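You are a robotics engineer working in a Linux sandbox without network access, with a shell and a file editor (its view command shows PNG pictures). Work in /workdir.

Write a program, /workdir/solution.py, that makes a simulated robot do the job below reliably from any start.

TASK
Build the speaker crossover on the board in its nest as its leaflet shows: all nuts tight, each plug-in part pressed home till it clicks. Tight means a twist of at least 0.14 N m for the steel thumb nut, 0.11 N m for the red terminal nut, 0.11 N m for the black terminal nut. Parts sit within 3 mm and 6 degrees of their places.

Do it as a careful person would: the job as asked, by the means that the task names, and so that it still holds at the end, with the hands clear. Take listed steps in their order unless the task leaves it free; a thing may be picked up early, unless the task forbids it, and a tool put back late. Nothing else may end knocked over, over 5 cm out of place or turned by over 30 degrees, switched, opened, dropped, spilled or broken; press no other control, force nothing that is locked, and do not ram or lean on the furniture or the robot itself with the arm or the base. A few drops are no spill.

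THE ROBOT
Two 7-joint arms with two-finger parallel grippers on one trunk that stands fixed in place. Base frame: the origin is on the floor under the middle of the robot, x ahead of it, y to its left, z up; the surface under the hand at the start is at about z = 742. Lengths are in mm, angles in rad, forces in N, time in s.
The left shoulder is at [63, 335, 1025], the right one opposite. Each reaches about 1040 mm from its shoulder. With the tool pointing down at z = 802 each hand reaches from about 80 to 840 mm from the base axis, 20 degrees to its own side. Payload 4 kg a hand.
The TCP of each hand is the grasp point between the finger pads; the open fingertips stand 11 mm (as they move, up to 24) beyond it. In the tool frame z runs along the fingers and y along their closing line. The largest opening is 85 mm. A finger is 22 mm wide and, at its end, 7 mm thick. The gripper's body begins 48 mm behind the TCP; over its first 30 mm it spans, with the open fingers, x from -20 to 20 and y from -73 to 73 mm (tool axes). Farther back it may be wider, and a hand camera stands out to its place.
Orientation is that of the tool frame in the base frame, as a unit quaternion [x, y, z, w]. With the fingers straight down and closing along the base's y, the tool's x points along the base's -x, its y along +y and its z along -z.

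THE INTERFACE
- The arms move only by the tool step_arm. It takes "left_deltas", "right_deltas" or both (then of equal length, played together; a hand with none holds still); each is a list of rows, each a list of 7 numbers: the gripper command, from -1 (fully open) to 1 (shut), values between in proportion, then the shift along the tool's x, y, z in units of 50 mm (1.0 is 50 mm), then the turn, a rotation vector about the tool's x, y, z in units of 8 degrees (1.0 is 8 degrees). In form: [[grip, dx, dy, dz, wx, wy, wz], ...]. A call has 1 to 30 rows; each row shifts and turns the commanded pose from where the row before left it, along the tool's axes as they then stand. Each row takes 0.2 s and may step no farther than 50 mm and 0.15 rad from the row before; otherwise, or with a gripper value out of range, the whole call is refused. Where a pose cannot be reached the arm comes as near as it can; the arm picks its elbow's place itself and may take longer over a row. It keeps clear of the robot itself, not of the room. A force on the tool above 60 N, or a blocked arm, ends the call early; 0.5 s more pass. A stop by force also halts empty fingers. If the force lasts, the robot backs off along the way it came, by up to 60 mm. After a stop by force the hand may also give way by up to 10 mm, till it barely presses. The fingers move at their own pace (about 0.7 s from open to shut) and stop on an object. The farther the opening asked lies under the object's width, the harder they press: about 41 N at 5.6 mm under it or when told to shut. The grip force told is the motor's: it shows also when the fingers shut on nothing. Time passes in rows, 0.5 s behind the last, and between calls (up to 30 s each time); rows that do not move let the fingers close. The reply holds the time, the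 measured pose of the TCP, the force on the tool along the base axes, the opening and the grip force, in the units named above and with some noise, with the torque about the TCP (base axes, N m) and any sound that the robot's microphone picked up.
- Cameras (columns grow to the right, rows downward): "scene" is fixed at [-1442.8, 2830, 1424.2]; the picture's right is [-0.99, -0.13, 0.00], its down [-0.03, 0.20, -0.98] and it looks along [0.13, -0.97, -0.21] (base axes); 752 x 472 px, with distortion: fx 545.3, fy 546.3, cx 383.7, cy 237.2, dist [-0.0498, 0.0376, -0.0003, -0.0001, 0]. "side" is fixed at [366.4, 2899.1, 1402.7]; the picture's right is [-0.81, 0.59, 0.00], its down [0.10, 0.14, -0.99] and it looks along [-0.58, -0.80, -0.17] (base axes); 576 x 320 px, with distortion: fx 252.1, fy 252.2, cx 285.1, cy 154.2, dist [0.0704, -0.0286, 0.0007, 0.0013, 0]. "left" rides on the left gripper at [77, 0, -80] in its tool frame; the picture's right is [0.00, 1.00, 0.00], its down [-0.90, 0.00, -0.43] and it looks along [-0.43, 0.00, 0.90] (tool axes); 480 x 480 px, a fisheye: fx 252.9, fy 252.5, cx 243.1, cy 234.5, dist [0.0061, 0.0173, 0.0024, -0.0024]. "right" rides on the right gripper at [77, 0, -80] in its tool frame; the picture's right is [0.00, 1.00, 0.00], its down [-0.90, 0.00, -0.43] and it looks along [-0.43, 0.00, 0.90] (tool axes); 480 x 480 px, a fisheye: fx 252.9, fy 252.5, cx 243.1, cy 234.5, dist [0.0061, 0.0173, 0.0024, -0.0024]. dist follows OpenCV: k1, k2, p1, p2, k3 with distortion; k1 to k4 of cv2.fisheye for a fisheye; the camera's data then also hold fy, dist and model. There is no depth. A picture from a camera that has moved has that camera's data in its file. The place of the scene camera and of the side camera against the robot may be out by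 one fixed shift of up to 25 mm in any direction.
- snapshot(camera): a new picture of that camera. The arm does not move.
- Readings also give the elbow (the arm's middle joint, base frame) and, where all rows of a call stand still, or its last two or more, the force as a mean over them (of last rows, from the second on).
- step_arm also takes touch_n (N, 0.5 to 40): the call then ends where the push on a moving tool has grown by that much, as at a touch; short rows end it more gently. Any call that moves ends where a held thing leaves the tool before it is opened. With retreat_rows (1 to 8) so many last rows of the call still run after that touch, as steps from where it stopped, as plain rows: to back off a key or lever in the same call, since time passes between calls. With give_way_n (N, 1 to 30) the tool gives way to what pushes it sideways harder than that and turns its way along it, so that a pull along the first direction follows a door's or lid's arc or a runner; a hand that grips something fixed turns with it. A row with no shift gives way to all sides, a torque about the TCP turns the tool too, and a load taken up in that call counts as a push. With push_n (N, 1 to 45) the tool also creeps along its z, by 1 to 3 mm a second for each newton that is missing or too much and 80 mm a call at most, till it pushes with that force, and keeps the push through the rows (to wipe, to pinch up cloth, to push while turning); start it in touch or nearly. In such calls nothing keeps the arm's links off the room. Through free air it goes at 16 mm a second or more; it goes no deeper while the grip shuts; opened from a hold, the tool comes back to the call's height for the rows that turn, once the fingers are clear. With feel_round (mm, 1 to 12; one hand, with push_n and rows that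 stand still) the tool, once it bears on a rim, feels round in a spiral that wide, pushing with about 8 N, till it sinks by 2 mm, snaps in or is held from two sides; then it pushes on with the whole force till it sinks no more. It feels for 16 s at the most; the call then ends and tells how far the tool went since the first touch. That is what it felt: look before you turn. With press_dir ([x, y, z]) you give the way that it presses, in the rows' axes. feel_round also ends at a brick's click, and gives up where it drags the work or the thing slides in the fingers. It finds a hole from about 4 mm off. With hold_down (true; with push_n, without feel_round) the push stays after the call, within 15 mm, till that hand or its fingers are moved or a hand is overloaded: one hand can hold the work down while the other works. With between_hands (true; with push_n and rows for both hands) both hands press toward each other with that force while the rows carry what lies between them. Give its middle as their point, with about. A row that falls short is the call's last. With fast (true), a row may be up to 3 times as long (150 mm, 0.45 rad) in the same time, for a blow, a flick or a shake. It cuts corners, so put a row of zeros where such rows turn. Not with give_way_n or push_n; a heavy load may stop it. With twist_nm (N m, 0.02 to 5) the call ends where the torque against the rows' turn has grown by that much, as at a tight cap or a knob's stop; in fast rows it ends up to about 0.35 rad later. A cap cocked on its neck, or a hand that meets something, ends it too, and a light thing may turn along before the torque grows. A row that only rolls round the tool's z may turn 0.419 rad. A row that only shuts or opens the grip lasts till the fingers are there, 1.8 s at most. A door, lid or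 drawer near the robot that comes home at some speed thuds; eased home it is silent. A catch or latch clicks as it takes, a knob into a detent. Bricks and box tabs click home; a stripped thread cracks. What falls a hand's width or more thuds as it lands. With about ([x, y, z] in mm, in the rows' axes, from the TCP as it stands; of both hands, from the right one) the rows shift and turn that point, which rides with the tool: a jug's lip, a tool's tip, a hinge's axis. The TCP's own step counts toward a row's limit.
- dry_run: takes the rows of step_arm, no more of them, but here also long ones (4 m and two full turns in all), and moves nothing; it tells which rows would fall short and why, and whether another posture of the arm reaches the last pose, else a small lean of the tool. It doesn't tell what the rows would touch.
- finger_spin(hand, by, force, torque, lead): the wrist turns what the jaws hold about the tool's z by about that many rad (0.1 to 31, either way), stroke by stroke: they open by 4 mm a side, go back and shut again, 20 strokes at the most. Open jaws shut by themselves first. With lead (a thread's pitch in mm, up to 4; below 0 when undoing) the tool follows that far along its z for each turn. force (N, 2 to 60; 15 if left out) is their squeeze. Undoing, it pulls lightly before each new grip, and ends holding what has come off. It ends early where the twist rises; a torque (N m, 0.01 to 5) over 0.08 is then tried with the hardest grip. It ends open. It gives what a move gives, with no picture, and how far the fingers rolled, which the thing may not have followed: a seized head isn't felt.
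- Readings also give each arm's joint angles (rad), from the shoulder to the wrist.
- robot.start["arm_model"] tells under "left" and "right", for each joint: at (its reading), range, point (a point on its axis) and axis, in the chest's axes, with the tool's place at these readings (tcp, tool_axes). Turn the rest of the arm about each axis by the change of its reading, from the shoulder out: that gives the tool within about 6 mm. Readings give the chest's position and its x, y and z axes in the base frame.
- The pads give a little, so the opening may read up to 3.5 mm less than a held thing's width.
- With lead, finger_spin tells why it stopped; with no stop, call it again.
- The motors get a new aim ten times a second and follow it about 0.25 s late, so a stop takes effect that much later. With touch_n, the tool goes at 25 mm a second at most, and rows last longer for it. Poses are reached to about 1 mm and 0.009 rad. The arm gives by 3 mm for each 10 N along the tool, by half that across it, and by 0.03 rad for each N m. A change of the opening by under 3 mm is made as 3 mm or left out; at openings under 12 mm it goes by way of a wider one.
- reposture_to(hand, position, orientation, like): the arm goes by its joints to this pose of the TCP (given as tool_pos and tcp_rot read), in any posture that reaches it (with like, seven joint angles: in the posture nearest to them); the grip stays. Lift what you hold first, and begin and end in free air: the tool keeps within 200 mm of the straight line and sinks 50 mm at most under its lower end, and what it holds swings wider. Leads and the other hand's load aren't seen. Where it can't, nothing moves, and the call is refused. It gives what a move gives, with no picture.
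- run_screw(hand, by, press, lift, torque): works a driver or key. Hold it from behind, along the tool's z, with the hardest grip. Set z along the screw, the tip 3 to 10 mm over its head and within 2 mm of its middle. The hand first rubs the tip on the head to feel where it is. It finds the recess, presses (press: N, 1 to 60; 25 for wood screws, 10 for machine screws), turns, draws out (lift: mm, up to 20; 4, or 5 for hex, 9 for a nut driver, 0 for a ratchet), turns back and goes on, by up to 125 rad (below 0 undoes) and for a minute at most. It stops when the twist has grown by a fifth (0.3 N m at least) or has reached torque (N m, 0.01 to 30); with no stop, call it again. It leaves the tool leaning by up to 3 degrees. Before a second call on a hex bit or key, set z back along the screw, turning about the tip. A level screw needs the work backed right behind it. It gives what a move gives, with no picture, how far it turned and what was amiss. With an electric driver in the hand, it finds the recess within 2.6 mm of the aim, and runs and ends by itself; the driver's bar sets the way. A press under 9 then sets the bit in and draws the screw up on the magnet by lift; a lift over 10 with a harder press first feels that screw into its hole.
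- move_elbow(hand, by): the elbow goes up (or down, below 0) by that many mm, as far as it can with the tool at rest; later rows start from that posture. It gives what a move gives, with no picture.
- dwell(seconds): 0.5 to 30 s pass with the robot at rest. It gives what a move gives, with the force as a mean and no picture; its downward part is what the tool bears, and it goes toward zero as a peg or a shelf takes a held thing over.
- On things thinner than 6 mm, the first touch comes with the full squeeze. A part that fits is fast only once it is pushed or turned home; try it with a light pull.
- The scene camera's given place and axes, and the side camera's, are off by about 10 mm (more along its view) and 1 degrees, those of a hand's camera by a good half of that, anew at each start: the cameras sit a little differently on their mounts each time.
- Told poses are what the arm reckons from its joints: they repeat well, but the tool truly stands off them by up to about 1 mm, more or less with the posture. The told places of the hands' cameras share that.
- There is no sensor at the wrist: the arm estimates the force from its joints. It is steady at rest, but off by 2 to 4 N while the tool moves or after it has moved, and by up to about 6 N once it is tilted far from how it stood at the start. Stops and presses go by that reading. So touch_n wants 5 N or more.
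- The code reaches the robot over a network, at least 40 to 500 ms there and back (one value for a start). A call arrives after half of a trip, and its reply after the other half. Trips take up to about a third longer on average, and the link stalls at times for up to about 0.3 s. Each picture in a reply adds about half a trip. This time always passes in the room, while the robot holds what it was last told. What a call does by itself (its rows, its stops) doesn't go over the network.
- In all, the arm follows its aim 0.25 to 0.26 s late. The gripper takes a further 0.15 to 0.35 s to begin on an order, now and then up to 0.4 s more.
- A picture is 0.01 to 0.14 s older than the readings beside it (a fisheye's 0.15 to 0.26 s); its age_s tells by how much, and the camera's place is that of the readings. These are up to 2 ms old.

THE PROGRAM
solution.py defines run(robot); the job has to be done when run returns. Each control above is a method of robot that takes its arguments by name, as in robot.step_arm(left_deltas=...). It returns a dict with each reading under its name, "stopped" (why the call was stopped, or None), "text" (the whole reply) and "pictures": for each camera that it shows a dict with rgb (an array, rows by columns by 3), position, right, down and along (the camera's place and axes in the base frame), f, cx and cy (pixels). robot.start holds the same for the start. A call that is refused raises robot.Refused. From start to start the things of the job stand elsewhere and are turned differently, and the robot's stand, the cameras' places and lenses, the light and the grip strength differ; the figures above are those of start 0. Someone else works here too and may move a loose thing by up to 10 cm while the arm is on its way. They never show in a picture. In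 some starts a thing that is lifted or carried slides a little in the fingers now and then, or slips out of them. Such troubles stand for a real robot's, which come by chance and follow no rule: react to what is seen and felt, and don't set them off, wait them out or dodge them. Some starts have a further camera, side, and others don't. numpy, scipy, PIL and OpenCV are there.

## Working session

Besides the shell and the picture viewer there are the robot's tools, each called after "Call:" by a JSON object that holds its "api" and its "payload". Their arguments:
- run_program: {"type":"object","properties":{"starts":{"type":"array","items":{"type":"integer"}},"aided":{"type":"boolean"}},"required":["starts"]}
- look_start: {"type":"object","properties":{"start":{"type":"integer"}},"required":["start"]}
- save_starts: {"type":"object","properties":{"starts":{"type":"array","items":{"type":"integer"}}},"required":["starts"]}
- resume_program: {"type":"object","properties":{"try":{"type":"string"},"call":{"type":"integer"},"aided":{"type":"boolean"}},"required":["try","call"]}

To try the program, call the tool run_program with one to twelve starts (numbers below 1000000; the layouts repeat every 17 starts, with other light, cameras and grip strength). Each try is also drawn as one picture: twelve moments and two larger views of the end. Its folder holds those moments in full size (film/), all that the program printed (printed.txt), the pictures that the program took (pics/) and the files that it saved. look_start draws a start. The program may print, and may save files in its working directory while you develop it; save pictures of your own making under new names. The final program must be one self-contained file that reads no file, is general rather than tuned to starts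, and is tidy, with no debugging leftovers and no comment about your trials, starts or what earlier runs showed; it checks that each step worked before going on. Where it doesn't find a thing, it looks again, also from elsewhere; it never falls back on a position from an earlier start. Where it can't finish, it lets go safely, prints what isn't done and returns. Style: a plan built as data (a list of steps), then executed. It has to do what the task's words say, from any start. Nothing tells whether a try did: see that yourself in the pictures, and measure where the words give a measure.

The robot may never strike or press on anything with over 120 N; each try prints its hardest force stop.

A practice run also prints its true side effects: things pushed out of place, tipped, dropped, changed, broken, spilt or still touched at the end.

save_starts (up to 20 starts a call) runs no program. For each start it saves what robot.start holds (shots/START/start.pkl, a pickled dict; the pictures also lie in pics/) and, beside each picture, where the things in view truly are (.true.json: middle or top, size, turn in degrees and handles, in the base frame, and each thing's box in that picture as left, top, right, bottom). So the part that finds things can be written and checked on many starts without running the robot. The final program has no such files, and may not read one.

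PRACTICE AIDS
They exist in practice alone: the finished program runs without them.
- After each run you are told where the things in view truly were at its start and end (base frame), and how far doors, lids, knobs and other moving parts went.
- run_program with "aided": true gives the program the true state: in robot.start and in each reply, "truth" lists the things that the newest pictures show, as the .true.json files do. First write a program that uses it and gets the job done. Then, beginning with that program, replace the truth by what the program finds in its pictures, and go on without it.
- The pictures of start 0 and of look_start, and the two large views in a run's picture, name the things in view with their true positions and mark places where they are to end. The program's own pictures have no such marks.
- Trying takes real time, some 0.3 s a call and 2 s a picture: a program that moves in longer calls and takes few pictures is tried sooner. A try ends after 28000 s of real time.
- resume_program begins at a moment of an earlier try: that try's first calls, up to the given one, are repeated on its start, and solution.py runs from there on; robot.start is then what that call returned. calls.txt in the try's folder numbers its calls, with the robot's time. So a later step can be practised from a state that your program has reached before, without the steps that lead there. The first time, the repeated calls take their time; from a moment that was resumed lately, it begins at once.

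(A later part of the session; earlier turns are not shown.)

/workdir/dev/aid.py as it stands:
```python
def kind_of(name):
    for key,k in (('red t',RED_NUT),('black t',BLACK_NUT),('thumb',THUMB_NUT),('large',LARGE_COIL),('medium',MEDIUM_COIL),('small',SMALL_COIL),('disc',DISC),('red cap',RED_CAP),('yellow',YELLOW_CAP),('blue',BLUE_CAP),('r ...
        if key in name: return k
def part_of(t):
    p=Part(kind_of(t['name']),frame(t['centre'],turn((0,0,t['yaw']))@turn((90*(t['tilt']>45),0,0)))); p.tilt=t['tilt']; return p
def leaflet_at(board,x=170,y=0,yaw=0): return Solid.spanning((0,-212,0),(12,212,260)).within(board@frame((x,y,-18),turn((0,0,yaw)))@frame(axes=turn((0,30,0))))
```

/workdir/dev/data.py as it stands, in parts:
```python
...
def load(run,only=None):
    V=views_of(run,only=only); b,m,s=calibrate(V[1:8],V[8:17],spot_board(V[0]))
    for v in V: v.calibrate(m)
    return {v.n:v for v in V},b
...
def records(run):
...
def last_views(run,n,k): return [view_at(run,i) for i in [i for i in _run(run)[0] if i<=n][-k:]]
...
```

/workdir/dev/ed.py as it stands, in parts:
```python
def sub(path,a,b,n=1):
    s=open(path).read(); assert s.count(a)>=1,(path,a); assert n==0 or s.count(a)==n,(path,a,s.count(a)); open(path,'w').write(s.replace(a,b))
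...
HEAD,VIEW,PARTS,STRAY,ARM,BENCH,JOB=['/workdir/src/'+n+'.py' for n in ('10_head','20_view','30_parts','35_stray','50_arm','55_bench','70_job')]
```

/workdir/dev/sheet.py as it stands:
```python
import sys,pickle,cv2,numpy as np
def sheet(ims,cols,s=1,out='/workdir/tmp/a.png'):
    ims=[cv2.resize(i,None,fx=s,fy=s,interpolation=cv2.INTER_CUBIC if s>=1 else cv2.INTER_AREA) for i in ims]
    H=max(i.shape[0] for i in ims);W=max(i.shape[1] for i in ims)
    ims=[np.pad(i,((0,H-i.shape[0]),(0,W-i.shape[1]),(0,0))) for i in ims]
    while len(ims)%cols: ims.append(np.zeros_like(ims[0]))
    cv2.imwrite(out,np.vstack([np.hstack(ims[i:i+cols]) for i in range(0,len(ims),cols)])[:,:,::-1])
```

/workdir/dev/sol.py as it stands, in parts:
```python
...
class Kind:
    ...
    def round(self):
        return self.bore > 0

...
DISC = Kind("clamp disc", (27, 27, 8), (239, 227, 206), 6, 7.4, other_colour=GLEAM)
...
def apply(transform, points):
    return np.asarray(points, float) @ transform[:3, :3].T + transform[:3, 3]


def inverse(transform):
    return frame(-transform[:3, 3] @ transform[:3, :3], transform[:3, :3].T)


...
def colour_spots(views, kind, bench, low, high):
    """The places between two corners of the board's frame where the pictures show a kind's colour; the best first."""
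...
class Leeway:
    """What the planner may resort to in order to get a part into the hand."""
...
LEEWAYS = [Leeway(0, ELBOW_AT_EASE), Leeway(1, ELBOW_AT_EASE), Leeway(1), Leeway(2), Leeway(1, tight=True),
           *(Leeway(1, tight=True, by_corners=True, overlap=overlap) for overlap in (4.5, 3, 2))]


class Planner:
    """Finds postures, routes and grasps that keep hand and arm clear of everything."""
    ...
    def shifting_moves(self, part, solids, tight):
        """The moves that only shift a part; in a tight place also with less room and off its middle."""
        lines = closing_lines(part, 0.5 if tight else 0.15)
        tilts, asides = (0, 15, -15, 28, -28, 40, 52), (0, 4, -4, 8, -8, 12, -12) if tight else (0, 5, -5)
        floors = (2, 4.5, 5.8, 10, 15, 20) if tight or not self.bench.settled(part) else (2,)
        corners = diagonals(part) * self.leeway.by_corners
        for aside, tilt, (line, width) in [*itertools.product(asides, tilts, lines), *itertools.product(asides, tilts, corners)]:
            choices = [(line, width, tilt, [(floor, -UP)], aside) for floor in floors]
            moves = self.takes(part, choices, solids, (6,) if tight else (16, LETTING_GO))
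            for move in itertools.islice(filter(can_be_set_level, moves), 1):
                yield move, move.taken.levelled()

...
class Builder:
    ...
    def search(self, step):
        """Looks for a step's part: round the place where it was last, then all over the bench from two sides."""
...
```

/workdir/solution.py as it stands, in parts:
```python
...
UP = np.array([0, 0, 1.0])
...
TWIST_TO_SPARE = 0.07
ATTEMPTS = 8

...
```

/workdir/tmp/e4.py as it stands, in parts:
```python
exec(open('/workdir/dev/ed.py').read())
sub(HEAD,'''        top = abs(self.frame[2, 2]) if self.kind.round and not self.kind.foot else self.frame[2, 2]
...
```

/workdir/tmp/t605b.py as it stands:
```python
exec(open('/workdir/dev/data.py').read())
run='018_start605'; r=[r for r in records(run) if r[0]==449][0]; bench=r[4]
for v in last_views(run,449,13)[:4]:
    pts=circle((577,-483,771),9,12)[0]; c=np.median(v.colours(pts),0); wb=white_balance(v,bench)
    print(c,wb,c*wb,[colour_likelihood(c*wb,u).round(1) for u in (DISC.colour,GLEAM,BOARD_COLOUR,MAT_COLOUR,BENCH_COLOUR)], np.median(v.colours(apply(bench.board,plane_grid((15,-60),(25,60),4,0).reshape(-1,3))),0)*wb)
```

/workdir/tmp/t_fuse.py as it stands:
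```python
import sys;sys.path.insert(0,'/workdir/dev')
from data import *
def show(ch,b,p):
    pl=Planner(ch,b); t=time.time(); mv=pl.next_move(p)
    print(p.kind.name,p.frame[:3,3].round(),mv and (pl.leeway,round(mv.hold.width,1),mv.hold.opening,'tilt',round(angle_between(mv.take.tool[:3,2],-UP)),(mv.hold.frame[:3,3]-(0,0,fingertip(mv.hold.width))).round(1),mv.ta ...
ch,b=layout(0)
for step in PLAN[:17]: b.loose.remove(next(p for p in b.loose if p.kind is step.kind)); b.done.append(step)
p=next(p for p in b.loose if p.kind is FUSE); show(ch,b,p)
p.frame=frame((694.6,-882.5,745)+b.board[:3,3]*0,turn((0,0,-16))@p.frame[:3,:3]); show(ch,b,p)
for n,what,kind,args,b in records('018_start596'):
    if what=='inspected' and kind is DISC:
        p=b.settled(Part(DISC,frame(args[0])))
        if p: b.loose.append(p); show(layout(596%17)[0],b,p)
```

```bash
cd /workdir && export OMP_NUM_THREADS=1 OPENBLAS_NUM_THREADS=1; cat > tmp/e.py <<'E'
exec(open('/workdir/dev/ed.py').read())
sub(BENCH,'''        tilts, asides = (0, 15, -15, 28, -28, 40, 52), (0, 4, -4, 8, -8, 12, -12) if tight else (0, 5, -5)
''','''        extras = (0, 4, -4, 8, -8, 12, -12, 16, -16) if tight else (0,)
''')
sub(BENCH,'''        for aside, tilt, (line, width) in [*itertools.product(asides, tilts, lines), *itertools.product(asides, tilts, corners)]:
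            choices = [(line, width, tilt, [(floor, -UP)], aside) for floor in floors]
''','''        for extra, (tilt, aside), (line, width) in [*itertools.product(extras, LEANS, lines),
                                                    *itertools.product(extras, LEANS, corners)]:
            choices = [(line, width, tilt, [(floor, -UP)], aside + extra) for floor in floors]
''')
sub(BENCH,'''           *(Leeway(1, tight=True, by_corners=True, overlap=overlap) for overlap in (4.5, 3, 2))]
''','''           *(Leeway(1, tight=True, by_corners=True, overlap=overlap) for overlap in (4.5, 3, 2))]
# Tilts of the hand, each with the shift aside that brings the pads' lowest corner near the part's middle.
LEANS = [(0, 0), (15, 6), (-15, -6), (28, 4), (-28, -4), (40, 2), (52, 0)]
''')
sub(JOB,'ATTEMPTS = 8','ATTEMPTS = 12')
E
python3 tmp/e.py; dev/build.sh dev/x_full.py; cp tmp/solution_017.py solution.py; time python3 tmp/t_fuse.py; cat src/20_view.py
```

```text
pink fuse [ 690. -856.  745.] (Leeway(shifts=1, least_bend=0.25, tight=True, by_corners=True, overlap=4.5), np.float64(27.5), 34, 'tilt', 28, array([ 7.5,  0. , -1.5]), array([-0.61,  1.13,  0.  ,  0.65,  0.29,  0.94,  2.5 ])) 3
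pink fuse [ 695. -882.  745.] None 4
clamp disc [ 358. -311.  745.] (Leeway(shifts=1, least_bend=0.48, tight=False, by_corners=False, overlap=4.5), 27, 43, 'tilt', 15, array([-7.8,  0. , -1.2]), array([ 0.16,  0.34,  0.45,  2.24, -0.57,  0.78,  2.38])) 6
clamp disc [ 339. -328.  745.] (Leeway(shifts=1, least_bend=0.48, tight=False, by_corners=False, overlap=4.5), 27, 43, 'tilt', 15, array([-7.8,  0. , -1.2]), array([ 0.1 ,  0.31,  0.45,  2.28, -0.55,  0.77,  2.43])) 6
clamp disc [ 336. -328.  745.] (Leeway(shifts=1, least_bend=0.48, tight=False, by_corners=False, overlap=4.5), 27, 43, 'tilt', 15, array([-7.8,  0. , -1.2]), array([ 0.1 ,  0.31,  0.45,  2.29, -0.55,  0.77,  2.43])) 6
clamp disc [ 586. -271.  747.] (Leeway(shifts=0, least_bend=0.48, tight=False, by_corners=False, overlap=4.5), 27, 43, 'tilt', 0, array([ 0.,  0., -2.]), array([0.11, 0.69, 0.  , 1.47, 0.  , 0.98, 1.2 ])) 0
# ------------------------------------------------------------------ pictures


class View:
    """One picture of the hand's fisheye camera."""

    def __init__(self, picture, opening, mount_error):
        self.told = frame(picture["position"], nearest_axes([picture[name] for name in ("right", "down", "along")]))
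        self.tool = self.told @ inverse(CAMERA_MOUNT)
        self.rgb = np.asarray(picture["rgb"], np.float32)
        self.focal = np.array([picture["f"], picture["fy"]])
        self.centre = np.array([picture["cx"], picture["cy"]])
        self.lens = np.r_[picture["dist"][::-1], 1]
        self.opening = opening
        self.calibrate(mount_error)

    def calibrate(self, mount_error):
        self.camera = self.told @ mount_error
        self.eye = self.camera[:3, 3]

    def pixels(self, seen):
        """The pixels of points given in the camera's frame."""
        aside = np.hypot(seen[..., 0], seen[..., 1]) + 1e-9
        angle = np.arctan2(aside, seen[..., 2])
        scale = angle * np.polyval(self.lens, angle * angle) / aside
        return seen[..., :2] * scale[..., None] * self.focal + self.centre

    def project(self, points):
        return self.pixels(apply(inverse(self.camera), points))

    def shows(self, points, solids=(), margin=1.0):
        """Which points lie in the picture and are not behind the fingers or other solids."""
        pixels = self.project(points)
        size = np.array(self.rgb.shape[1::-1])
        clear = ((pixels > 5) & (pixels < size - 6)).all(-1)
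        clear &= np.linalg.norm(pixels - self.centre, axis=-1) < 0.555 * size[0]
        for solid in [*(finger.within(self.tool).grown(margin) for finger in fingers(self.opening)), *solids]:
            clear &= ~solid.hides(self.eye, points)
        return clear

    def sample(self, pixels, image=None):
        grid = pixels.reshape(-1, pixels.shape[-2], 2).astype(np.float32)
        values = cv2.remap(self.rgb if image is None else image, grid[..., 0], grid[..., 1], cv2.INTER_LINEAR)
        return values.reshape(*pixels.shape[:-1], -1)

    def colours(self, points):
        return self.sample(self.project(points))


def plane_grid(low, high, step, z):
    """Points on a level plane; rows run along x and columns along y."""
    xs, ys = np.arange(low[0], high[0], step), np.arange(low[1], high[1], step)
    return np.stack(np.meshgrid(xs, ys, [float(z)], indexing="ij"), -1)[:, :, 0]


# ------------------------------------------------------------------ fitting outlines to pictures

ANY_EDGE, DARK_TO_BRIGHT, WHITE_LINE, DARK_LINE = range(4)
EDGE_NOISE = 0.5


@dataclass
class Outline:
    """Points on a model's visible edges, each with the edge's direction and look."""

    points: np.ndarray
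    along: np.ndarray
    style: np.ndarray

    @staticmethod
    def join(pieces):
        return Outline(np.vstack([points for points, _, _ in pieces]),
                       np.vstack([np.broadcast_to(along, points.shape) for points, along, _ in pieces]),
                       np.concatenate([np.full(len(points), style) for points, _, style in pieces]))

    def only(self, chosen):
        return Outline(self.points[chosen], self.along[chosen], self.style[chosen])


def circle(middle, radius, count):
    """Points on a level circle, their outward directions and their tangents."""
    angles = (np.arange(count) + 0.5) * 2 * np.pi / count
    outward = np.stack([np.cos(angles), np.sin(angles), 0 * angles], 1)
    return np.array(middle, float) + radius * outward, outward, np.cross(UP, outward)


def match_edges(view, outline, seen, reach):
    """Looks across each model edge for the real one, up to `reach` steps off.

    A step is a pixel, or more where the edge is so near that its bevel shows.
    """
    pixels = view.pixels(apply(seen, outline.points))
    step = np.maximum(1, 160 / np.linalg.norm(apply(seen, outline.points), axis=1, keepdims=True))
    along = unit(view.pixels(apply(seen, outline.points + 0.1 * outline.along)) - pixels)
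    across = along[:, ::-1] * (-1, 1)
    offsets = np.arange(-reach - 6, reach + 6.1, 0.25)
    line = pixels[:, None] + offsets[:, None] * (step * across)[:, None]
    profile = np.mean([view.sample(line + shift * along[:, None]) for shift in (-1, 0, 1)], 0)
    profile = 16 * np.sqrt(profile + 4)

    def slope(values, width, order):
        return ndimage.gaussian_filter1d(values, 4 * width, axis=1, order=order) * (4 * width) ** order

    responses = [np.linalg.norm(slope(profile, 0.6, 1), axis=2), slope(profile.max(2), 0.7, 1),
                 -slope(profile[..., 2], 1, 2), 2 * slope(profile[..., 1], 1.8, 2)]
    response = np.choose(outline.style[:, None], responses)
    peak = np.zeros_like(response, bool)
    peak[:, 1:-1] = (response[:, 1:-1] >= response[:, :-2]) & (response[:, 1:-1] > response[:, 2:])
    merit = response * peak * (abs(offsets) <= reach) * (1 - 0.5 * (offsets / reach) ** 2)
    rows, best = np.arange(len(pixels)), np.clip(merit.argmax(1), 1, len(offsets) - 2)
    before, at, after = (response[rows, best + shift] for shift in (-1, 0, 1))
    found = merit[rows, best] > 2.5
    offset = offsets[best] + 0.125 * (before - after) / np.minimum(before - 2 * at + after, -1e-6)
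    return outline.points[found], (pixels + offset[:, None] * step * across)[found], (across / step)[found]


def fit_outlines(views, outlines, seen, spread, reaches):
    """Finds the parameters for which `seen(view, parameters)` lays each outline on its picture.

    `spread` tells how far each parameter is expected to lie from zero. Returns the
    parameters and the share of the outlines' points that came to lie on an edge.
    """
    spread = np.asarray(spread, float)
    free = spread > 0
    parameters = np.zeros(len(spread))
    pairs = [(view, outline) for view, outline in zip(views, outlines) if len(outline.points) >= 4]
    if not pairs:
        return parameters, 0.0

    def gaps(values):
        parameters[free] = values
        return np.concatenate([((view.pixels(apply(seen(view, parameters), points)) - pixels) * across).sum(1)
                               for (view, _), (points, pixels, across) in zip(pairs, matches)])

    def misfit(values, slack):
        """Wide gaps count for little, as they are likely to be other things' edges."""
        scaled = gaps(values) / slack
        return np.r_[slack * np.sign(scaled) * np.sqrt(np.log1p(scaled ** 2)), EDGE_NOISE * values / spread[free]]

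    for reach in reaches:
        matches = [match_edges(view, outline, seen(view, parameters), reach) for view, outline in pairs]
        remaining = gaps(least_squares(misfit, parameters[free], args=(0.2 * reach,), max_nfev=12).x)
    return parameters, (abs(remaining) < 0.8).sum() / sum(len(outline.points) for _, outline in pairs)


# ------------------------------------------------------------------ seeing the board


def board_outline(view, board, solids=(), filled=(), margin=1.0):
    """The white rings, the copper tracks and the black socket frames."""
    eye = apply(inverse(board), view.eye)
    pieces = []
    for x, y, radius in RINGS:
        points, _, along = circle((x, y, 0), radius, 36)
        pieces.append((points, along, WHITE_LINE))
    for x, first, last in TRACKS:
        pieces.append((np.linspace((x, first, 0), (x, last, 0), 30), (0, 1, 0), DARK_LINE))
    for socket, outward in itertools.product(SOCKETS, np.array([(1, 0, 0), (0, 1, 0), (-1, 0, 0), (0, -1, 0)])):
        along = np.cross(UP, outward)
        half = socket.kind.half[[1, 0, 2]]
        side = (socket.x, socket.y, 0) + outward * half + np.linspace(-0.65, 0.65, 5)[:, None] * along * half
        beyond = (eye - side[2]) @ outward
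        pieces.append((side + outward * SOCKET_WALL + UP * SOCKET_HEIGHT * (beyond < SOCKET_WALL), along, DARK_TO_BRIGHT))
        if socket not in filled:
            pieces.append((side + outward * SOCKET_PLAY + UP * SOCKET_CHAMFER * (beyond > 0), -along, DARK_TO_BRIGHT))
    outline = Outline.join(pieces)
    return outline.only(view.shows(apply(board, outline.points), solids, margin))


def board_pattern(step):
    """A rough picture of the empty board from above."""
    grid = plane_grid(-np.array(BOARD_HALF), BOARD_HALF, step, 0)
    pattern = np.full(grid.shape, BOARD_COLOUR, np.float32)
    for socket in SOCKETS:
        outside = (abs(grid[..., :2] - (socket.x, socket.y)) - socket.kind.half[[1, 0]]).max(-1)
        pattern[outside < SOCKET_WALL] = 30
        pattern[outside < 0] = socket.kind.colour
    return pattern


def fine_detail(image):
    return cv2.GaussianBlur(image, (0, 0), 1) - cv2.GaussianBlur(image, (0, 0), 7)


def spot_board(view, yaws=range(-21, 22, 3)):
    """The board's rough frame, or None if the picture doesn't show it.

    The view is left with its camera shifted along its axis so that the board has the right size.
    """
    step = 2.0
    pattern = fine_detail(board_pattern(step))
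    grid = plane_grid((-400, -450), (400, 450), step, 0)
    matches = []
    for yaw, shift in itertools.product(yaws, range(-32, 33, 8)):
        view.calibrate(frame(shift * UP))
        plane = frame((*view.tool[:2, 3], BOARD_TOP), turn((0, 0, yaw)))
        scores = cv2.matchTemplate(fine_detail(view.colours(apply(plane, grid))), pattern, cv2.TM_CCOEFF_NORMED)
        _, score, _, (column, row) = cv2.minMaxLoc(scores)
        matches.append((score, shift, plane @ frame(grid[row, column] + (*BOARD_HALF, 0))))
    score, shift, board = max(matches, key=lambda match: match[0])
    view.calibrate(frame(shift * UP))
    view.score = score  #dev
    return board if score > 0.4 else None


def calibrate(close, wide, board):
    """Fits the board's frame and the error of the camera's mount to pictures from all sides.

    Returns both, and the share of the board's edges that the pictures bear out.
    """
    mount_error, support = np.eye(4), 0.0
    spread = np.array([6, 6, 14, 0.7, 0.7, 0.7, 12, 12, 3, 0, 0, 3])
    spotted = [(view, rough) for view in close if (rough := spot_board(view, [heading(board[:, 0])])) is not None]
    if len(spotted) < 4:
        return board, mount_error, support

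    def seen(view, change):
        return inverse(view.told @ mount_error @ nudge(change[:6])) @ moved(board, change[6:])

    def misfit(scaled):
        marks = [(-40, -50, 0), (-40, 50, 0)]
        gaps = [view.pixels(apply(seen(view, scaled * spread), marks)) - view.project(apply(rough, marks))
                for view, rough in spotted]
        return np.r_[np.ravel(gaps), scaled]

    change = least_squares(misfit, np.zeros(12), loss="soft_l1", f_scale=2).x * spread
    for views, reaches in ((close, (6, 4, 3)), (close + wide, (3, 2, 2)), ((), ())):
        mount_error, board = mount_error @ nudge(change[:6]), moved(board, change[6:])
        for view in close + wide:
            view.calibrate(mount_error)
        if reaches:
            outlines = [board_outline(view, board, margin=3) for view in views]
            change, support = fit_outlines(views, outlines, seen, spread, reaches)
    return board, mount_error, support


real	0m26.063s
user	0m26.020s
sys	0m0.040s
```

```bash
cd /workdir && export OMP_NUM_THREADS=1 OPENBLAS_NUM_THREADS=1; cat src/30_parts.py; python3 tmp/t605b.py; cat tmp/t_spots.py; cat dev/data.py
```

```text
# ------------------------------------------------------------------ seeing the leaflet

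LEAFLET = Solid.spanning((0, -210, 0), (12, 210, 260))


def leaflet_frame(board, x, y, yaw):
    return board @ frame((x, y, MAT_LEVEL), turn((0, 0, yaw)) @ turn((0, 30, 0)))


def find_leaflet(views, board):
    """The leaning leaflet, found by the white margin along its foot and sides."""
    foot = np.linspace((0, -100, 0), (0, 100, 0), 12)
    sides = np.vstack([np.linspace((0, y, 8), (0, y, 60), 6) for y in (-210, 210)])

    def whitest(choices, edge, inward):
        probes = np.array([apply(leaflet_frame(board, *choice), [edge + 3 * inward, edge - 3 * inward]) for choice in choices])
        contrast = sum(-np.diff(view.colours(probes).min(-1), axis=1)[:, 0].clip(-60, 60) * view.shows(probes).all(1)
                       for view in views)
        return choices[contrast.sum(1).argmax()]

    x, _, yaw = whitest(list(itertools.product(range(110, 300, 2), [0], range(-10, 11))), foot, UP)
    slope = np.tan(np.radians(yaw))
    x, y, yaw = whitest([(x - slope * y, y, yaw) for y in range(-200, 201, 2)], sides, -unit(sides * (0, 1, 0)))
    return LEAFLET.within(leaflet_frame(board, x, y, yaw))


# ------------------------------------------------------------------ seeing the parts

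UPRIGHT, ON_ITS_BACK, ON_ITS_END = np.eye(3), turn((90, 0, 0)), turn((0, 90, 0))


def stances(kind):
    """The ways in which a part can rest; the first is the one it comes in."""
    return [UPRIGHT, ON_ITS_BACK] if kind.round else [ON_ITS_BACK, UPRIGHT, ON_ITS_END]


def box_edges(kind, eye):
    """The edges of a plug-in part that face an eye given in the part's frame."""
    for one, other in itertools.combinations(np.vstack([np.eye(3), -np.eye(3)]), 2):
        along, middle = 1 - abs(one) - abs(other), (one + other) * (kind.half - EDGE_ROUNDING)
        if one @ other == 0 and max((eye - middle) @ one, (eye - middle) @ other) > 0:
            yield middle + np.linspace(-0.7, 0.7, 6)[:, None] * along * kind.half, along, ANY_EDGE


def round_edges(kind, eye):
    """The same for a nut, coil or disc."""
    radius, _, top = kind.half
    body = Solid.spanning((-radius, -radius, kind.foot - top), kind.half)
    rims = [(top, radius, 28), (kind.foot - top, radius, 28)] + [(-top, FOOT_SHARE * radius, 18)] * (kind.foot > 0)
    for height, rim, count in rims:
        points, outward, along = circle(height * UP, rim, count)
        shows = (((eye - points) * outward).sum(1) > 0) | (height * (eye[2] - height) > 0)
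        shows &= (rim == radius) | ~body.hides(eye, points)
        yield points[shows], along[shows], ANY_EDGE
    if abs(eye[2]) > top:
        yield *circle(np.sign(eye[2]) * top * UP, kind.bore / 2, 10)[::2], ANY_EDGE
    if np.hypot(*eye[:2]) > 4 * radius:
        for side in (-1, 1):
            limb = turn(UP * side * np.degrees(np.arccos(radius / np.hypot(*eye[:2])))) @ unit(eye * (1, 1, 0))
            yield limb * radius + np.linspace(kind.foot - 0.7 * top, 0.7 * top, 4)[:, None] * UP, UP, ANY_EDGE


def part_edges(view, part):
    edges = round_edges if part.kind.round else box_edges
    return Outline.join(list(edges(part.kind, apply(inverse(part.frame), view.eye))))


def part_outline(view, part, solids=()):
    """The edges of a part that a picture shows."""
    outline = part_edges(view, part)
    return outline.only(view.shows(apply(part.frame, outline.points), solids))


def nearest_views(views, part, solids, count):
    """The closest of the views that show a part."""
    showing = [view for view in views if view.shows(part.solid.skin(100), solids).mean() > 0.7]
    return sorted(showing, key=lambda view: np.linalg.norm(view.eye - part.frame[:3, 3]))[:count]


def fit_part(views, part, solids, spread, reaches):
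    """The part moved onto its edges in the pictures, and the share of its edges that they bear out."""
    outlines = [part_outline(view, part, solids) for view in views]
    change, support = fit_outlines(views, outlines, lambda view, six: inverse(view.camera) @ moved(part.frame, six),
                                   spread, reaches)
    return Part(part.kind, moved(part.frame, change)), support


def fit_resting(views, part, bench, solids, reaches):
    """The same for a part at rest: it is kept level if it lies flat on the bench."""
    if level := bench.settled(part):
        return fit_part(views, level, solids, (3, 3, 0.1, 0, 0, 5), reaches)
    return fit_part(views, part, solids, (3, 3, 0.5, 2, 2, 5), reaches)


def edge_field(views, corner, size, solids):
    """The edges on a rectangle, a point for each mm, as complex numbers of twice their direction."""
    coarse = 8
    grid = apply(corner, plane_grid((3.5, 3.5), size, coarse, 0))
    fine = tuple(coarse * count for count in grid.shape[1::-1])
    total, weights = 0, 1e-12
    for view in views:
        shows = cv2.erode(view.shows(grid, solids).astype(np.float32), np.ones((3, 3)))
        weight = cv2.resize(shows * (300 / np.linalg.norm(grid - view.eye, axis=-1).astype(np.float32)) ** 6, fine)
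        image = np.sqrt(view.sample(cv2.resize(view.project(grid).astype(np.float32), fine)) + 4)
        down, across = (cv2.Sobel(image, cv2.CV_32F, *order, scale=1 / 8) for order in ((0, 1), (1, 0)))
        tensor = ((down + 1j * across) ** 2).sum(-1)
        total = total + weight * tensor / (cv2.dilate(abs(tensor), np.ones((5, 5))) + 0.04)
        weights = weights + weight
    return total / weights


def top_outline(kind, axes):
    """The rim of a resting part's top, as a pattern to lay on an edge field."""
    if kind.round and axes[2, 2] > 0.9:
        points, outward, _ = map(np.vstack, zip(circle(0, kind.half[0], 90), circle(0, kind.bore / 2, 20)))
    else:
        sides = [(side * axis, other * (kind.half @ abs(other @ axes)))
                 for axis, other in itertools.permutations([unit(a) for a in axes.T if abs(a[2]) < 0.1]) for side in (1, -1)]
        points = np.vstack([out * (kind.half @ abs(out @ axes)) + np.linspace(-0.85, 0.85, 25)[:, None] * along
                            for out, along in sides])
        outward = np.repeat([out for out, _ in sides], 25, 0)
    reach = int(np.linalg.norm(points, axis=1).max()) + 2
    pattern = np.zeros((2 * reach + 1, 2 * reach + 1), np.complex64)
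    np.add.at(pattern, tuple(np.rint(points[:, :2] + reach).astype(int).T), (outward[:, 0] + 1j * outward[:, 1]) ** 2)
    return pattern / len(points)


def likely_places(field, corner, kind, stance):
    """The parts whose tops fit an edge field best, each with how well."""
    best, best_yaw = np.full(field.shape, -1, np.float32), np.zeros(field.shape, np.int16)
    real, imaginary = field.real.copy(), field.imag.copy()
    for yaw in [0] if kind.round and stance is UPRIGHT else range(0, 180, 10):
        pattern = top_outline(kind, turn((0, 0, yaw)) @ stance)
        score = cv2.filter2D(real, -1, pattern.real.copy()) + cv2.filter2D(imaginary, -1, pattern.imag.copy())
        best_yaw[score > best] = yaw
        best = np.maximum(best, score)
    peaks = np.argwhere((best == cv2.dilate(best, np.ones((15, 15)))) & (best > 0.2))
    depth = abs(stance[2]) @ kind.half
    for row, column in sorted(peaks, key=lambda peak: -best[tuple(peak)])[:30]:
        axes = turn((0, 0, best_yaw[row, column])) @ stance
        yield Part(kind, corner @ frame((row, column, -depth), axes)), best[row, column]


@functools.lru_cache(32)
def white_balance(view, bench):
    """The gains that give the mat and the bench their usual colours in a picture."""
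    points = plane_grid((-360, -440), (160, 340), 20, MAT_LEVEL).reshape(-1, 3)
    usual = np.where(on_mat(points)[:, None], MAT_COLOUR, BENCH_COLOUR)
    points = apply(bench.board, points)
    shows = view.shows(points, [NEST.within(bench.board).grown(10)])
    return np.median((usual / (view.colours(points) + 1))[shows], 0) if shows.any() else np.ones(3)


def colour_misfit(views, part, bench):
    """How far the part's top is from its kind's colour, allowing for shade and glare."""
    points = part.solid.grown(-2).skin(4)
    points = points[points[:, 2] > points[:, 2].max() - 2] + 2 * UP
    seen = np.array([np.median(view.colours(points)[shows], 0) * white_balance(view, bench)
                     for view in views if (shows := view.shows(points)).mean() > 0.5])
    if not len(seen):
        return np.inf
    shade, glare = (values.reshape(-1, 1) for values in np.meshgrid(np.arange(0.5, 1.5, 0.05), np.arange(0, 200, 6)))
    gaps = np.sqrt(seen[seen.sum(1).argmin()]) - np.sqrt(np.minimum(shade * part.kind.colour + glare, 270))
    return np.sqrt(((gaps / 0.5) ** 2).sum(1, keepdims=True) + ((shade - 1) / 0.25) ** 2 + glare / 25).min()


@functools.cache
def lettering(text):
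    """Patterns of a text, in the sizes that it may have on a label seen as 60 by 32 points."""
    sheet = cv2.putText(np.zeros((120, 480), np.uint8), text, (20, 90), cv2.FONT_HERSHEY_SIMPLEX, 3, 255, 10)
    left, top, width, height = cv2.boundingRect(sheet)
    letters = np.float32(sheet[top:top + height, left:left + width])
    return [cv2.GaussianBlur(np.pad(cv2.resize(letters, size, interpolation=cv2.INTER_AREA), 2), (0, 0), 0.8)
            for size in itertools.product(range(34, 54, 2), range(10, 22, 2))]


def legibility(view, part, solids):
    """How well a part's label reads where it should be: on its top, and high on each broad side."""
    x, y, z = np.eye(3)
    total = 0.0
    for normal, across, upward, lowest in [(z, x, y, -0.85), (y, -x, z, 0), (-y, x, z, 0)] if part.kind.label else []:
        u, v = np.meshgrid(np.linspace(-0.95, 0.95, 60), np.linspace(0.9, lowest, 32))
        points = apply(part.frame, (normal + u[..., None] * across + v[..., None] * upward) * part.kind.half)
        if unit(view.eye - points[16, 30]) @ part.frame[:3, :3] @ normal > 0.3 and view.shows(points, solids).mean() > 0.8:
            ink = np.log(view.colours(points).sum(-1) + 20) * (1 if part.kind is RED_CAP else -1)
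            ink = np.float32(ink - cv2.GaussianBlur(ink, (0, 0), 5))
            match = max(cv2.matchTemplate(ink, pattern, cv2.TM_CCOEFF_NORMED).max() for pattern in lettering(part.kind.label))
            total += max(0, match - 0.35) ** 2
    return total


def read_print(views, part, solids):
    """The part with its top end where its print shows it to be."""
    length, _, height = part.kind.size
    choices = [part.turned(angle, 0).turned(0, half_turn)
               for angle in range(0, 360, 90 if abs(length - height) < 5 else 180) for half_turn in (0, 180)]
    return max(choices, key=lambda choice: sum(legibility(view, choice, solids) for view in views))


def find_parts(views, wanted, bench, low, high, any_stance):
    """Finds parts of the wanted kinds between two corners given in the board's frame."""
    screens = [bench.leaflet.grown(8), NEST.within(bench.board)]
    taken = screens + [part.solid for part in bench.loose]
    candidates = []
    resting = [(abs(stance[2]) @ kind.size, kind, stance) for kind in dict.fromkeys(wanted)
               for stance in stances(kind)[:None if any_stance else 1]]
    for height, group in itertools.groupby(sorted(resting, key=lambda one: one[0]), lambda one: round(one[0])):
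        corner = bench.board @ frame((*low, (MAT_LEVEL + BENCH_LEVEL) / 2 + height))
        field = edge_field(views, corner, np.subtract(high, low), screens)
        for _, kind, stance in group:
            for part, score in likely_places(field, corner, kind, stance):
                near = nearest_views(views, part, screens, 4)
                if not near or min(solid.gaps(part.frame[:3, 3]) for solid in taken) < 2:
                    continue
                if (misfit := colour_misfit(near, part, bench)) < 3.5:
                    part, support = fit_resting(near, part, bench, screens, (3, 2))
                    candidates.append((score + support - 0.06 * misfit ** 2, part, near))
                    part.stats = (score, support, misfit)  #dev
    missing, found = list(wanted), []
    for merit, part, near in sorted(candidates, key=lambda candidate: -candidate[0]):
        if merit > 0.75 and part.kind in missing and all(other.solid.gaps(part.frame[:3, 3]) > 2 for other in found):
            missing.remove(part.kind)
            found.append(read_print(near, part, screens))
            found[-1].stats = (merit, *part.stats)  #dev
    find_parts.candidates = [(merit, part) for merit, part, _ in candidates]  #dev
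    return found
[186.64 181.85 163.7 ] [1.22 1.21 1.1 ] [228.39 219.6  180.2 ] [np.float64(-12.6), np.float64(-34.3), np.float64(-34.0), np.float64(-80.4), np.float64(-26.4)] [202.53 162.8   94.54]
[187.92 182.65 165.57] [1.18 1.13 1.01] [221.95 206.23 167.04] [np.float64(-15.0), np.float64(-40.0), np.float64(-27.0), np.float64(-84.9), np.float64(-20.1)] [194.76 156.28 109.05]
[211.51 205.24 189.  ] [1.06 0.98 0.87] [223.32 200.99 165.21] [np.float64(-16.1), np.float64(-42.4), np.float64(-25.0), np.float64(-87.9), np.float64(-17.8)] [196.03 154.74 107.39]
[198.5  193.3  174.25] [1.27 1.23 1.14] [251.46 238.18 199.03] [np.float64(-12.6), np.float64(-37.7), np.float64(-38.6), np.float64(-93.3), np.float64(-29.5)] [232.64 185.28 109.89]
import sys;sys.path.insert(0,'/workdir/dev')
from data import *
from multiprocessing import Pool
S,I=pickle.load(open('/workdir/tmp/cases013.pkl','rb'))
S=[s for s in S if s[5]==0 or any(a in s[2] for a in sys.argv[1:])]
def one(s):
    run,n,name,c,pos,outl=s; _,_,kind,_,bench=[r for r in records(run) if r[0]==n and r[1]=='search'][0]
    sp=colour_spots(last_views(run,n,9 if c[2]-c[0]>400 else 4),kind,bench,c[:2],c[2:]); d=[abs(p-pos).max() for p in sp]
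    k=next((i for i,x in enumerate(d) if x<13),-1)
    return k,f"{run[-3:]} {n} {name[:12]} {apply(inverse(bench.board),pos).round()} wide={int(c[2]-c[0]>400)} edge={outl} rank={k} d={min(d+[999]):.0f} {colour_spots.bulk[:4]}"
with Pool(2) as P: R=P.map(one,S)
print(np.bincount([r[0]+1 for r in R])); [print(r[1]) for r in R if r[0]!=0]
import sys;sys.path.insert(0,'/workdir/dev')
from sol import *; import sol, pickle,time,glob,json
from sheet import sheet
np.set_printoptions(precision=2,suppress=True,linewidth=170)
def log_of(run):
    L=[]
    with open(f'/workdir/runs/{run}/log.pkl','rb') as f:
        while True:
            try: L.append(pickle.load(f))
            except Exception: break
    return L[0] if isinstance(L[0],list) else L
def views_of(run,me=np.eye(4),only=None):
    V=[];w=85; pics=iter(sorted(glob.glob(f'/workdir/runs/{run}/pics/*_right.png'),key=lambda p:int(p.split('/')[-1].split('_')[0]))[1:])
    for n,(name,kw,r) in enumerate(log_of(run)):
        w=r.get('right_width',w)
        if name=='snapshot':
            f=next(pics,None); p=r['pictures']['right']
            if only is not None and n not in only and len(V)>=17: continue
            if 'rgb' not in p: p['rgb']=cv2.imread(f)[:,:,::-1]
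            v=View(p,w,me); v.n=n; v.truth=r.get('truth'); V.append(v)
    return V
def load(run,only=None):
    V=views_of(run,only=only); b,m,s=calibrate(V[1:8],V[8:17],spot_board(V[0]))
    for v in V: v.calibrate(m)
    return {v.n:v for v in V},b
exec(open('/workdir/dev/aid.py').read())
def truth(i):
    seen={}
    for f in glob.glob(f'/workdir/shots/{i%17}/pics/*.true.json'):
        for t in json.load(open(f))['things']: seen[(t['name'],tuple(t['centre']))]=t
    return list(seen.values())
def u8(a): return np.clip(a,0,255).astype(np.uint8)
def crop(v,point,label='',mm=26,size=250,part=None,solids=()):
    "a crop of a view round a 3-D point, with a part's outline"
    point=np.array(point,float); c=v.project(point); R=mm*253/np.linalg.norm(point-v.eye); S=size/(2*R)
    M=np.array([[S,0,size/2-S*c[0]],[0,S,size/2-S*c[1]]]); im=cv2.warpAffine(u8(v.rgb),M,(size,size),flags=cv2.INTER_CUBIC)
    if part is not None:
        o=part_outline(v,part,solids)
        for q in v.project(apply(part.frame,o.points)): cv2.circle(im,tuple(np.rint(M@np.r_[q,1]).astype(int)),1,(0,255,0),-1)
    cv2.putText(im,f'{v.n} {label}',(3,14),0,.45,(255,255,255)); return im
def snaps(run,a,b): return [n for n,(name,_,_) in enumerate(log_of(run)) if name=='snapshot' and a<=n<=b]
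def layout(i):
    "(chain, bench) of layout i as surveyed"
    st,b,m,lf,F=pickle.load(open('/workdir/dev/layouts.pkl','rb'))[i]
    bench=Bench(b); bench.leaflet=Solid(lf,LEAFLET.half); bench.loose=[Part([k for k in KINDS if k.name==n][0],fr) for n,fr in F]
    return Chain(st),bench
def records(run):
    "the (call, what, kind, args, bench) records of searches and inspections"
    out=[]; K={k.name:k for k in KINDS}
    with open(f'/workdir/runs/{run}/bench.pkl','rb') as f:
        while True:
            try: n,what,kind,args,b,lf,loose,done=pickle.load(f)
            except EOFError: break
            bench=Bench(b); bench.leaflet=Solid(lf,LEAFLET.half); bench.loose=[Part(K[k],fr) for k,fr in loose]; bench.done=[PLAN[i] for i in done]
            out.append((n,what,K[kind],args,bench))
    return out
import functools,os
@functools.cache
def _run(run):
    L=log_of(run); f=f'/workdir/runs/{run}/cal.pkl'
    if not os.path.exists(f):
        V=views_of(run,only=[]); pickle.dump(calibrate(V[1:8],V[8:17],spot_board(V[0])),open(f,'wb'))
    pics=sorted(glob.glob(f'/workdir/runs/{run}/pics/*_right.png'),key=lambda p:int(p.split('/')[-1].split('_')[0]))[1:]
    S=[n for n,l in enumerate(L) if l[0]=='snapshot']
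    return {n:(L[n][2],L[n-1][2].get('right_width',85),p) for n,p in zip(S,pics)},pickle.load(open(f,'rb'))[1]
def view_at(run,n):
    D,m=_run(run); r,w,f=D[n]; v=View({**r['pictures']['right'],'rgb':cv2.imread(f)[:,:,::-1]},w,m); v.n=n; v.truth=r.get('truth'); return v
def last_views(run,n,k): return [view_at(run,i) for i in [i for i in _run(run)[0] if i<=n][-k:]]
def plain_views(run):
    "views of a final-build run (no log): opening taken as 85"
    fs=sorted(glob.glob(f'/workdir/runs/{run}/pics/*_right.png'),key=lambda p:int(p.split('/')[-1].split('_')[0]))[1:]
    V=[]
    for f in fs:
        v=View({**json.load(open(f[:-3]+'json')),'rgb':cv2.imread(f)[:,:,::-1]},85,np.eye(4)); v.n=int(f.split('/')[-1].split('_')[0]); V.append(v)
    b,m,s=calibrate(V[1:8],V[8:17],spot_board(V[0]))
    for v in V: v.calibrate(m)
    return V,b
```

```bash
cd /workdir && export OMP_NUM_THREADS=1 OPENBLAS_NUM_THREADS=1; cat > tmp/t_spots2.py <<'E'
import sys;sys.path.insert(0,'/workdir/dev')
from data import *
import re
def variant(q):
    def colour_likelihood(colours, usual):
        usual = np.array(usual, float)
        spread = 0.25 ** 2 * np.outer(usual, usual) + 18 ** 2 + np.diag(5 ** 2 + (q * usual) ** 2)
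        gaps = colours - 0.85 * usual - 8
        return -((gaps @ np.linalg.inv(spread) * gaps).sum(-1) + np.log(np.linalg.det(spread))) / 2
    return colour_likelihood
cases=[]
for run in sorted(os.path.basename(f) for f in glob.glob('/workdir/runs/01[568]_*')):
    if not os.path.exists(f'/workdir/runs/{run}/bench.pkl'): continue
    R=records(run); T=open(f'/workdir/runs/{run}/trace.txt').read().split('\n')
    I=[re.search(r'inspected .*? <.*? \[(.*?)\].*?> (-?[\d.]+)',l) for l in T if l.strip().startswith('inspected')]
    ins=[r for r in R if r[1]=='inspected']
    if len(I)!=len(ins): print('mismatch',run); continue
    res={r[0]:(np.array(m[1].split(),float),float(m[2])) for r,m in zip(ins,I)}
    first=None
    for r in R:
        if r[1]=='search' and first is None: first=r
        if r[1]=='inspected' and res[r[0]][1]>.5:
            if first is not None and first[2] is r[2]: cases.append((run,first,res[r[0]][0]))
            first=None
r=[r for r in records('018_start605') if r[0]==449][0]
print(len(cases),r[3])
cases=[c for c in cases if abs(apply(inverse(c[1][4].board),c[2])[:2]).max()<150 or c[1][3][0]==0]
print(len(cases)); pickle.dump([(run,r[0],pos) for run,r,pos in cases],open('/workdir/tmp/cases_spots.pkl','wb'))
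E
python3 tmp/t_spots2.py; grep -n "search\|inspected" runs/018_start605/trace.txt | tail -32 | cut -c1-200
```

```text
257 (0, array([486.15, -77.99, 751.27]), array([0.26, 0.26, 0.26, 0.25]), array([-375, -463,  400,  420]))
137
1370:   search clamp disc 0 [478.15 -77.99 751.27] [0.26 0.25 0.25 0.24] [-375 -463  400  420]
1389:   inspected clamp disc [478.15 -77.99 751.27] <clamp disc [463.1 -65.2 745.1] top=[-0.43  0.01  0.9 ] x=-124 []> 0.07 [0.18 0.88 4.08] ERR [-152.9  284.8  -44.9] tilt 0
1418:   search clamp disc 0 [530.15 -77.99 751.27] [0.27 0.27 0.27 0.27] [-375 -463  400  420]
1436:   inspected clamp disc [530.15 -77.99 751.27] <clamp disc [517.3 -64.  749.1] top=[-0.21  0.63  0.74] x=-152 []> 0.08 [0.18 0.81 4.08] ERR [-98.7 286.  -40.9] tilt 0
1437:   search clamp disc 0 [602.15 -78.   751.27] [0.27 0.27 0.27 0.27] [-375 -463  400  420]
1454:   inspected clamp disc [602.15 -78.   751.27] <clamp disc [608.2 -69.  752.6] top=[ 0.12 -0.72  0.69] x=5 []> 0.17 [0.13 0.63 1.21] ERR [ -7.8 281.  -37.4] tilt 0
1455:   search clamp disc 0 [722.15 -78.01 751.27] [0.27 0.27 0.27 0.27] [-375 -463  400  420]
1472:   inspected clamp disc [722.15 -78.01 751.27] <clamp disc [724.8 -69.1 753.1] top=[ 0.02 -0.92  0.39] x=-2 []> 0.12 [0.13 0.78 2.18] ERR [108.8 280.9 -36.9] tilt 0
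1516:   search clamp disc 0 [482.15 -77.99 751.27] [0.27 0.24 0.23 0.22] [-375 -463  400  420]
1534:   inspected clamp disc [482.15 -77.99 751.27] <clamp disc [477.4 -68.1 749.7] top=[ 0.   -0.83  0.56] x=-0 []> 0.15 [0.29 0.89 4.94] ERR [-138.6  281.9  -40.3] tilt 0
1535:   search clamp disc 0 [546.15 -77.99 751.27] [0.27 0.24 0.23 0.22] [-375 -463  400  420]
1552:   inspected clamp disc [546.15 -77.99 751.27] <clamp disc [533.5 -68.  749.3] top=[-0.   -0.83  0.56] x=-1 []> 0.11 [0.28 0.92 5.33] ERR [-82.5 282.  -40.7] tilt 0
1553:   search clamp disc 0 [714.15 -78.   751.27] [0.27 0.24 0.23 0.22] [-375 -463  400  420]
1570:   inspected clamp disc [714.15 -78.   751.27] <clamp disc [703.4 -66.6 750.9] top=[-0.21 -0.35  0.91] x=-61 []> 0.19 [0.09 0.82 0.  ] ERR [ 87.4 283.4 -39.1] tilt 0
1599:   search clamp disc 0 [506.15 -77.99 751.27] [0.27 0.27 0.26 0.26] [-375 -463  400  420]
1617:   inspected clamp disc [506.15 -77.99 751.27] <clamp disc [518.4 -68.3 753.1] top=[-0.14 -0.87  0.47] x=-10 []> 0.14 [0.14 0.62 1.89] ERR [-97.6 281.7 -36.9] tilt 0
1618:   search clamp disc 0 [538.15 -77.99 751.27] [0.27 0.27 0.26 0.26] [-375 -463  400  420]
1635:   inspected clamp disc [538.15 -77.99 751.27] <clamp disc [548.7 -67.9 749.7] top=[-0.   -0.83  0.56] x=-0 []> 0.14 [0.28 0.83 4.87] ERR [-67.3 282.1 -40.3] tilt 0
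1636:   search clamp disc 0 [726.15 -78.01 751.27] [0.27 0.27 0.26 0.26] [-375 -463  400  420]
1653:   inspected clamp disc [726.15 -78.01 751.27] <clamp disc [714.  -69.5 753.6] top=[ 0.06 -0.67  0.74] x=14 []> 0.21 [0.11 0.67 0.  ] ERR [ 98.  280.5 -36.4] tilt 0
1697:   search clamp disc 0 [486.15 -77.99 751.27] [0.27 0.26 0.26 0.24] [-375 -463  400  420]
1715:   inspected clamp disc [486.15 -77.99 751.27] <clamp disc [473.9 -67.7 747.7] top=[ 0.24 -0.37  0.9 ] x=2 []> 0.14 [0.19 0.71 3.13] ERR [-142.1  282.3  -42.3] tilt 0
1716:   search clamp disc 0 [466.15 -77.99 751.27] [0.27 0.26 0.26 0.24] [-375 -463  400  420]
1733:   inspected clamp disc [466.15 -77.99 751.27] <clamp disc [459.4 -66.1 747.8] top=[-0.78 -0.01  0.63] x=-86 []> 0.17 [0.32 0.79 4.95] ERR [-156.6  283.9  -42.2] tilt 0
1734:   search clamp disc 0 [726.15 -78.01 751.27] [0.27 0.26 0.26 0.24] [-375 -463  400  420]
1751:   inspected clamp disc [726.15 -78.01 751.27] <clamp disc [722.2 -69.  753.1] top=[ 0.   -0.92  0.38] x=0 []> 0.2 [0.2 0.8 2. ] ERR [106.2 281.  -36.9] tilt 0
1780:   search clamp disc 0 [538.15 -77.99 751.27] [0.3  0.29 0.28 0.28] [-375 -463  400  420]
1798:   inspected clamp disc [538.15 -77.99 751.27] <clamp disc [541.6 -64.9 744.9] top=[-0.06  0.2   0.98] x=-142 []> 0.08 [0.13 0.83 3.01] ERR [-74.4 285.1 -45.1] tilt 0
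1799:   search clamp disc 0 [506.15 -77.99 751.27] [0.3  0.29 0.28 0.28] [-375 -463  400  420]
1816:   inspected clamp disc [506.15 -77.99 751.27] <clamp disc [516.3 -67.  754.8] top=[-0.17 -0.82  0.54] x=-11 []> 0.21 [0.11 0.62 0.  ] ERR [-99.7 283.  -35.2] tilt 0
1817:   search clamp disc 0 [602.15 -78.   751.27] [0.3  0.29 0.28 0.28] [-375 -463  400  420]
1834:   inspected clamp disc [602.15 -78.   751.27] <clamp disc [615.8 -65.9 743.6] top=[-0.07  0.18  0.98] x=-109 []> 0.04 [0.15 0.86 4.2 ] ERR [ -0.2 284.1 -46.4] tilt 0
```

```bash
cd /workdir && export OMP_NUM_THREADS=1 OPENBLAS_NUM_THREADS=1; cat > tmp/t_spots3.py <<'E'
import sys;sys.path.insert(0,'/workdir/dev')
from data import *
def variant(q):
    def colour_likelihood(colours, usual):
        usual = np.array(usual, float)
        spread = 0.25 ** 2 * np.outer(usual, usual) + 18 ** 2 + np.diag(5 ** 2 + (q * usual) ** 2)
        gaps = colours - 0.85 * usual - 8
        return -((gaps @ np.linalg.inv(spread) * gaps).sum(-1) + np.log(np.linalg.det(spread))) / 2
    return colour_likelihood
C=pickle.load(open('/workdir/tmp/cases_spots.pkl','rb'))
r=[r for r in records('018_start605') if r[1]=='search' and r[2] is DISC and len(r[4].done)==7][0]; print(r[0],r[3])
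C=[('018_start605',r[0],np.array([577,-483,767.]))]+C
Q=[float(a) for a in sys.argv[1:]]; out=[]
for run,n,pos in C:
    _,_,kind,args,bench=[r for r in records(run) if r[0]==n and r[1]=='search'][0]; c=args[-1]
    V=last_views(run,n,9 if c[2]-c[0]>400 else 4); row=[]
    for q in Q:
        sol.colour_likelihood=variant(q)
        sp=colour_spots(V,kind,bench,c[:2],c[2:]); d=[abs(p-pos).max() for p in sp]
        k=next((i for i,x in enumerate(d) if x<13),-1); B=list(colour_spots.bulk)
        own=B.pop(k) if k>=0 else 0; row.append((k,round(own,2),round(max(B+[0]),2)))
    out.append(row); print(run[-3:],n,kind.name[:12],apply(inverse(bench.board),pos).round(),'wide' if c[2]-c[0]>400 else '',args[0],[tuple(map(float,x)) for x in row],flush=True)
A=np.array(out); print('rank0',(A[:,:,0]==0).sum(0),'top3',((A[:,:,0]>=0)&(A[:,:,0]<3)).sum(0),'own',A[:,:,1].mean(0),'false',A[:,:,2].mean(0))
E
timeout 570 python3 tmp/t_spots3.py 0 0.025 0.04 > tmp/spots3.txt; wc -l tmp/spots3.txt; head -2 tmp/spots3.txt; tail -1 tmp/spots3.txt; awk '!/\[\(0.0, [0-9.]*, [0-9.]*\), \(0.0, [0-9.]*, [0-9.]*\), \(0.0/' tmp/spots3.txt | head -40
```

```text
88 tmp/spots3.txt
449 (0, array([486.15, -77.99, 751.27]), array([0.26, 0.26, 0.26, 0.25]), array([-375, -463,  400,  420]))
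605 449 clamp disc [  8. -48.   7.] wide 0 [(-1.0, 0.0, 0.26), (0.0, 0.5, 0.27), (0.0, 0.65, 0.27)]
579 1350 white resist [-114.   11.  -12.]  1 [(0.0, 0.62, 0.26), (0.0, 0.75, 0.24), (0.0, 0.82, 0.21)]
449 (0, array([486.15, -77.99, 751.27]), array([0.26, 0.26, 0.26, 0.25]), array([-375, -463,  400,  420]))
605 449 clamp disc [  8. -48.   7.] wide 0 [(-1.0, 0.0, 0.26), (0.0, 0.5, 0.27), (0.0, 0.65, 0.27)]
560 492 clamp disc [46. -0. 26.]  0 [(-1.0, 0.0, 0.29), (-1.0, 0.0, 0.3), (-1.0, 0.0, 0.3)]
561 778 yellow capac [-130.  -65.  -10.]  1 [(-1.0, 0.0, 0.0), (-1.0, 0.0, 0.0), (-1.0, 0.0, 0.0)]
562 302 clamp disc [46.  1. 26.]  0 [(-1.0, 0.0, 0.2), (-1.0, 0.0, 0.25), (-1.0, 0.0, 0.27)]
563 155 red terminal [-64. 112.  27.]  0 [(0.0, 0.78, 0.77), (1.0, 0.77, 0.78), (1.0, 0.76, 0.78)]
563 427 clamp disc [ 46. -80.  22.]  0 [(-1.0, 0.0, 0.27), (-1.0, 0.0, 0.29), (-1.0, 0.0, 0.3)]
566 133 red terminal [-64. 113.  27.]  0 [(0.0, 0.75, 0.74), (0.0, 0.75, 0.74), (1.0, 0.74, 0.75)]
566 433 clamp disc [46.  0. 26.]  0 [(-1.0, 0.0, 0.18), (-1.0, 0.0, 0.21), (-1.0, 0.0, 0.22)]
567 533 steel thumb  [46. -0. 43.]  0 [(3.0, 0.17, 0.27), (2.0, 0.18, 0.29), (-1.0, 0.0, 0.29)]
568 666 steel thumb  [46.  0. 43.]  0 [(1.0, 0.16, 0.2), (1.0, 0.16, 0.19), (1.0, 0.16, 0.18)]
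568 1960 white resist [-47.  48.  20.] wide 0 [(-1.0, 0.0, 0.27), (-1.0, 0.0, 0.26), (-1.0, 0.0, 0.27)]
570 399 clamp disc [46. 85. 30.]  0 [(-1.0, 0.0, 0.22), (-1.0, 0.0, 0.25), (-1.0, 0.0, 0.25)]
570 585 steel thumb  [46. 85. 47.]  0 [(-1.0, 0.0, 0.2), (-1.0, 0.0, 0.2), (-1.0, 0.0, 0.19)]
571 671 blue capacit [-136.   11.  -13.]  1 [(2.0, 0.22, 0.32), (2.0, 0.21, 0.31), (2.0, 0.21, 0.31)]
573 679 blue capacit [-16. -92.  12.]  0 [(-1.0, 0.0, 0.0), (-1.0, 0.0, 0.0), (-1.0, 0.0, 0.0)]
574 605 steel thumb  [46.  0. 43.]  0 [(-1.0, 0.0, 0.18), (1.0, 0.16, 0.18), (1.0, 0.18, 0.2)]
```

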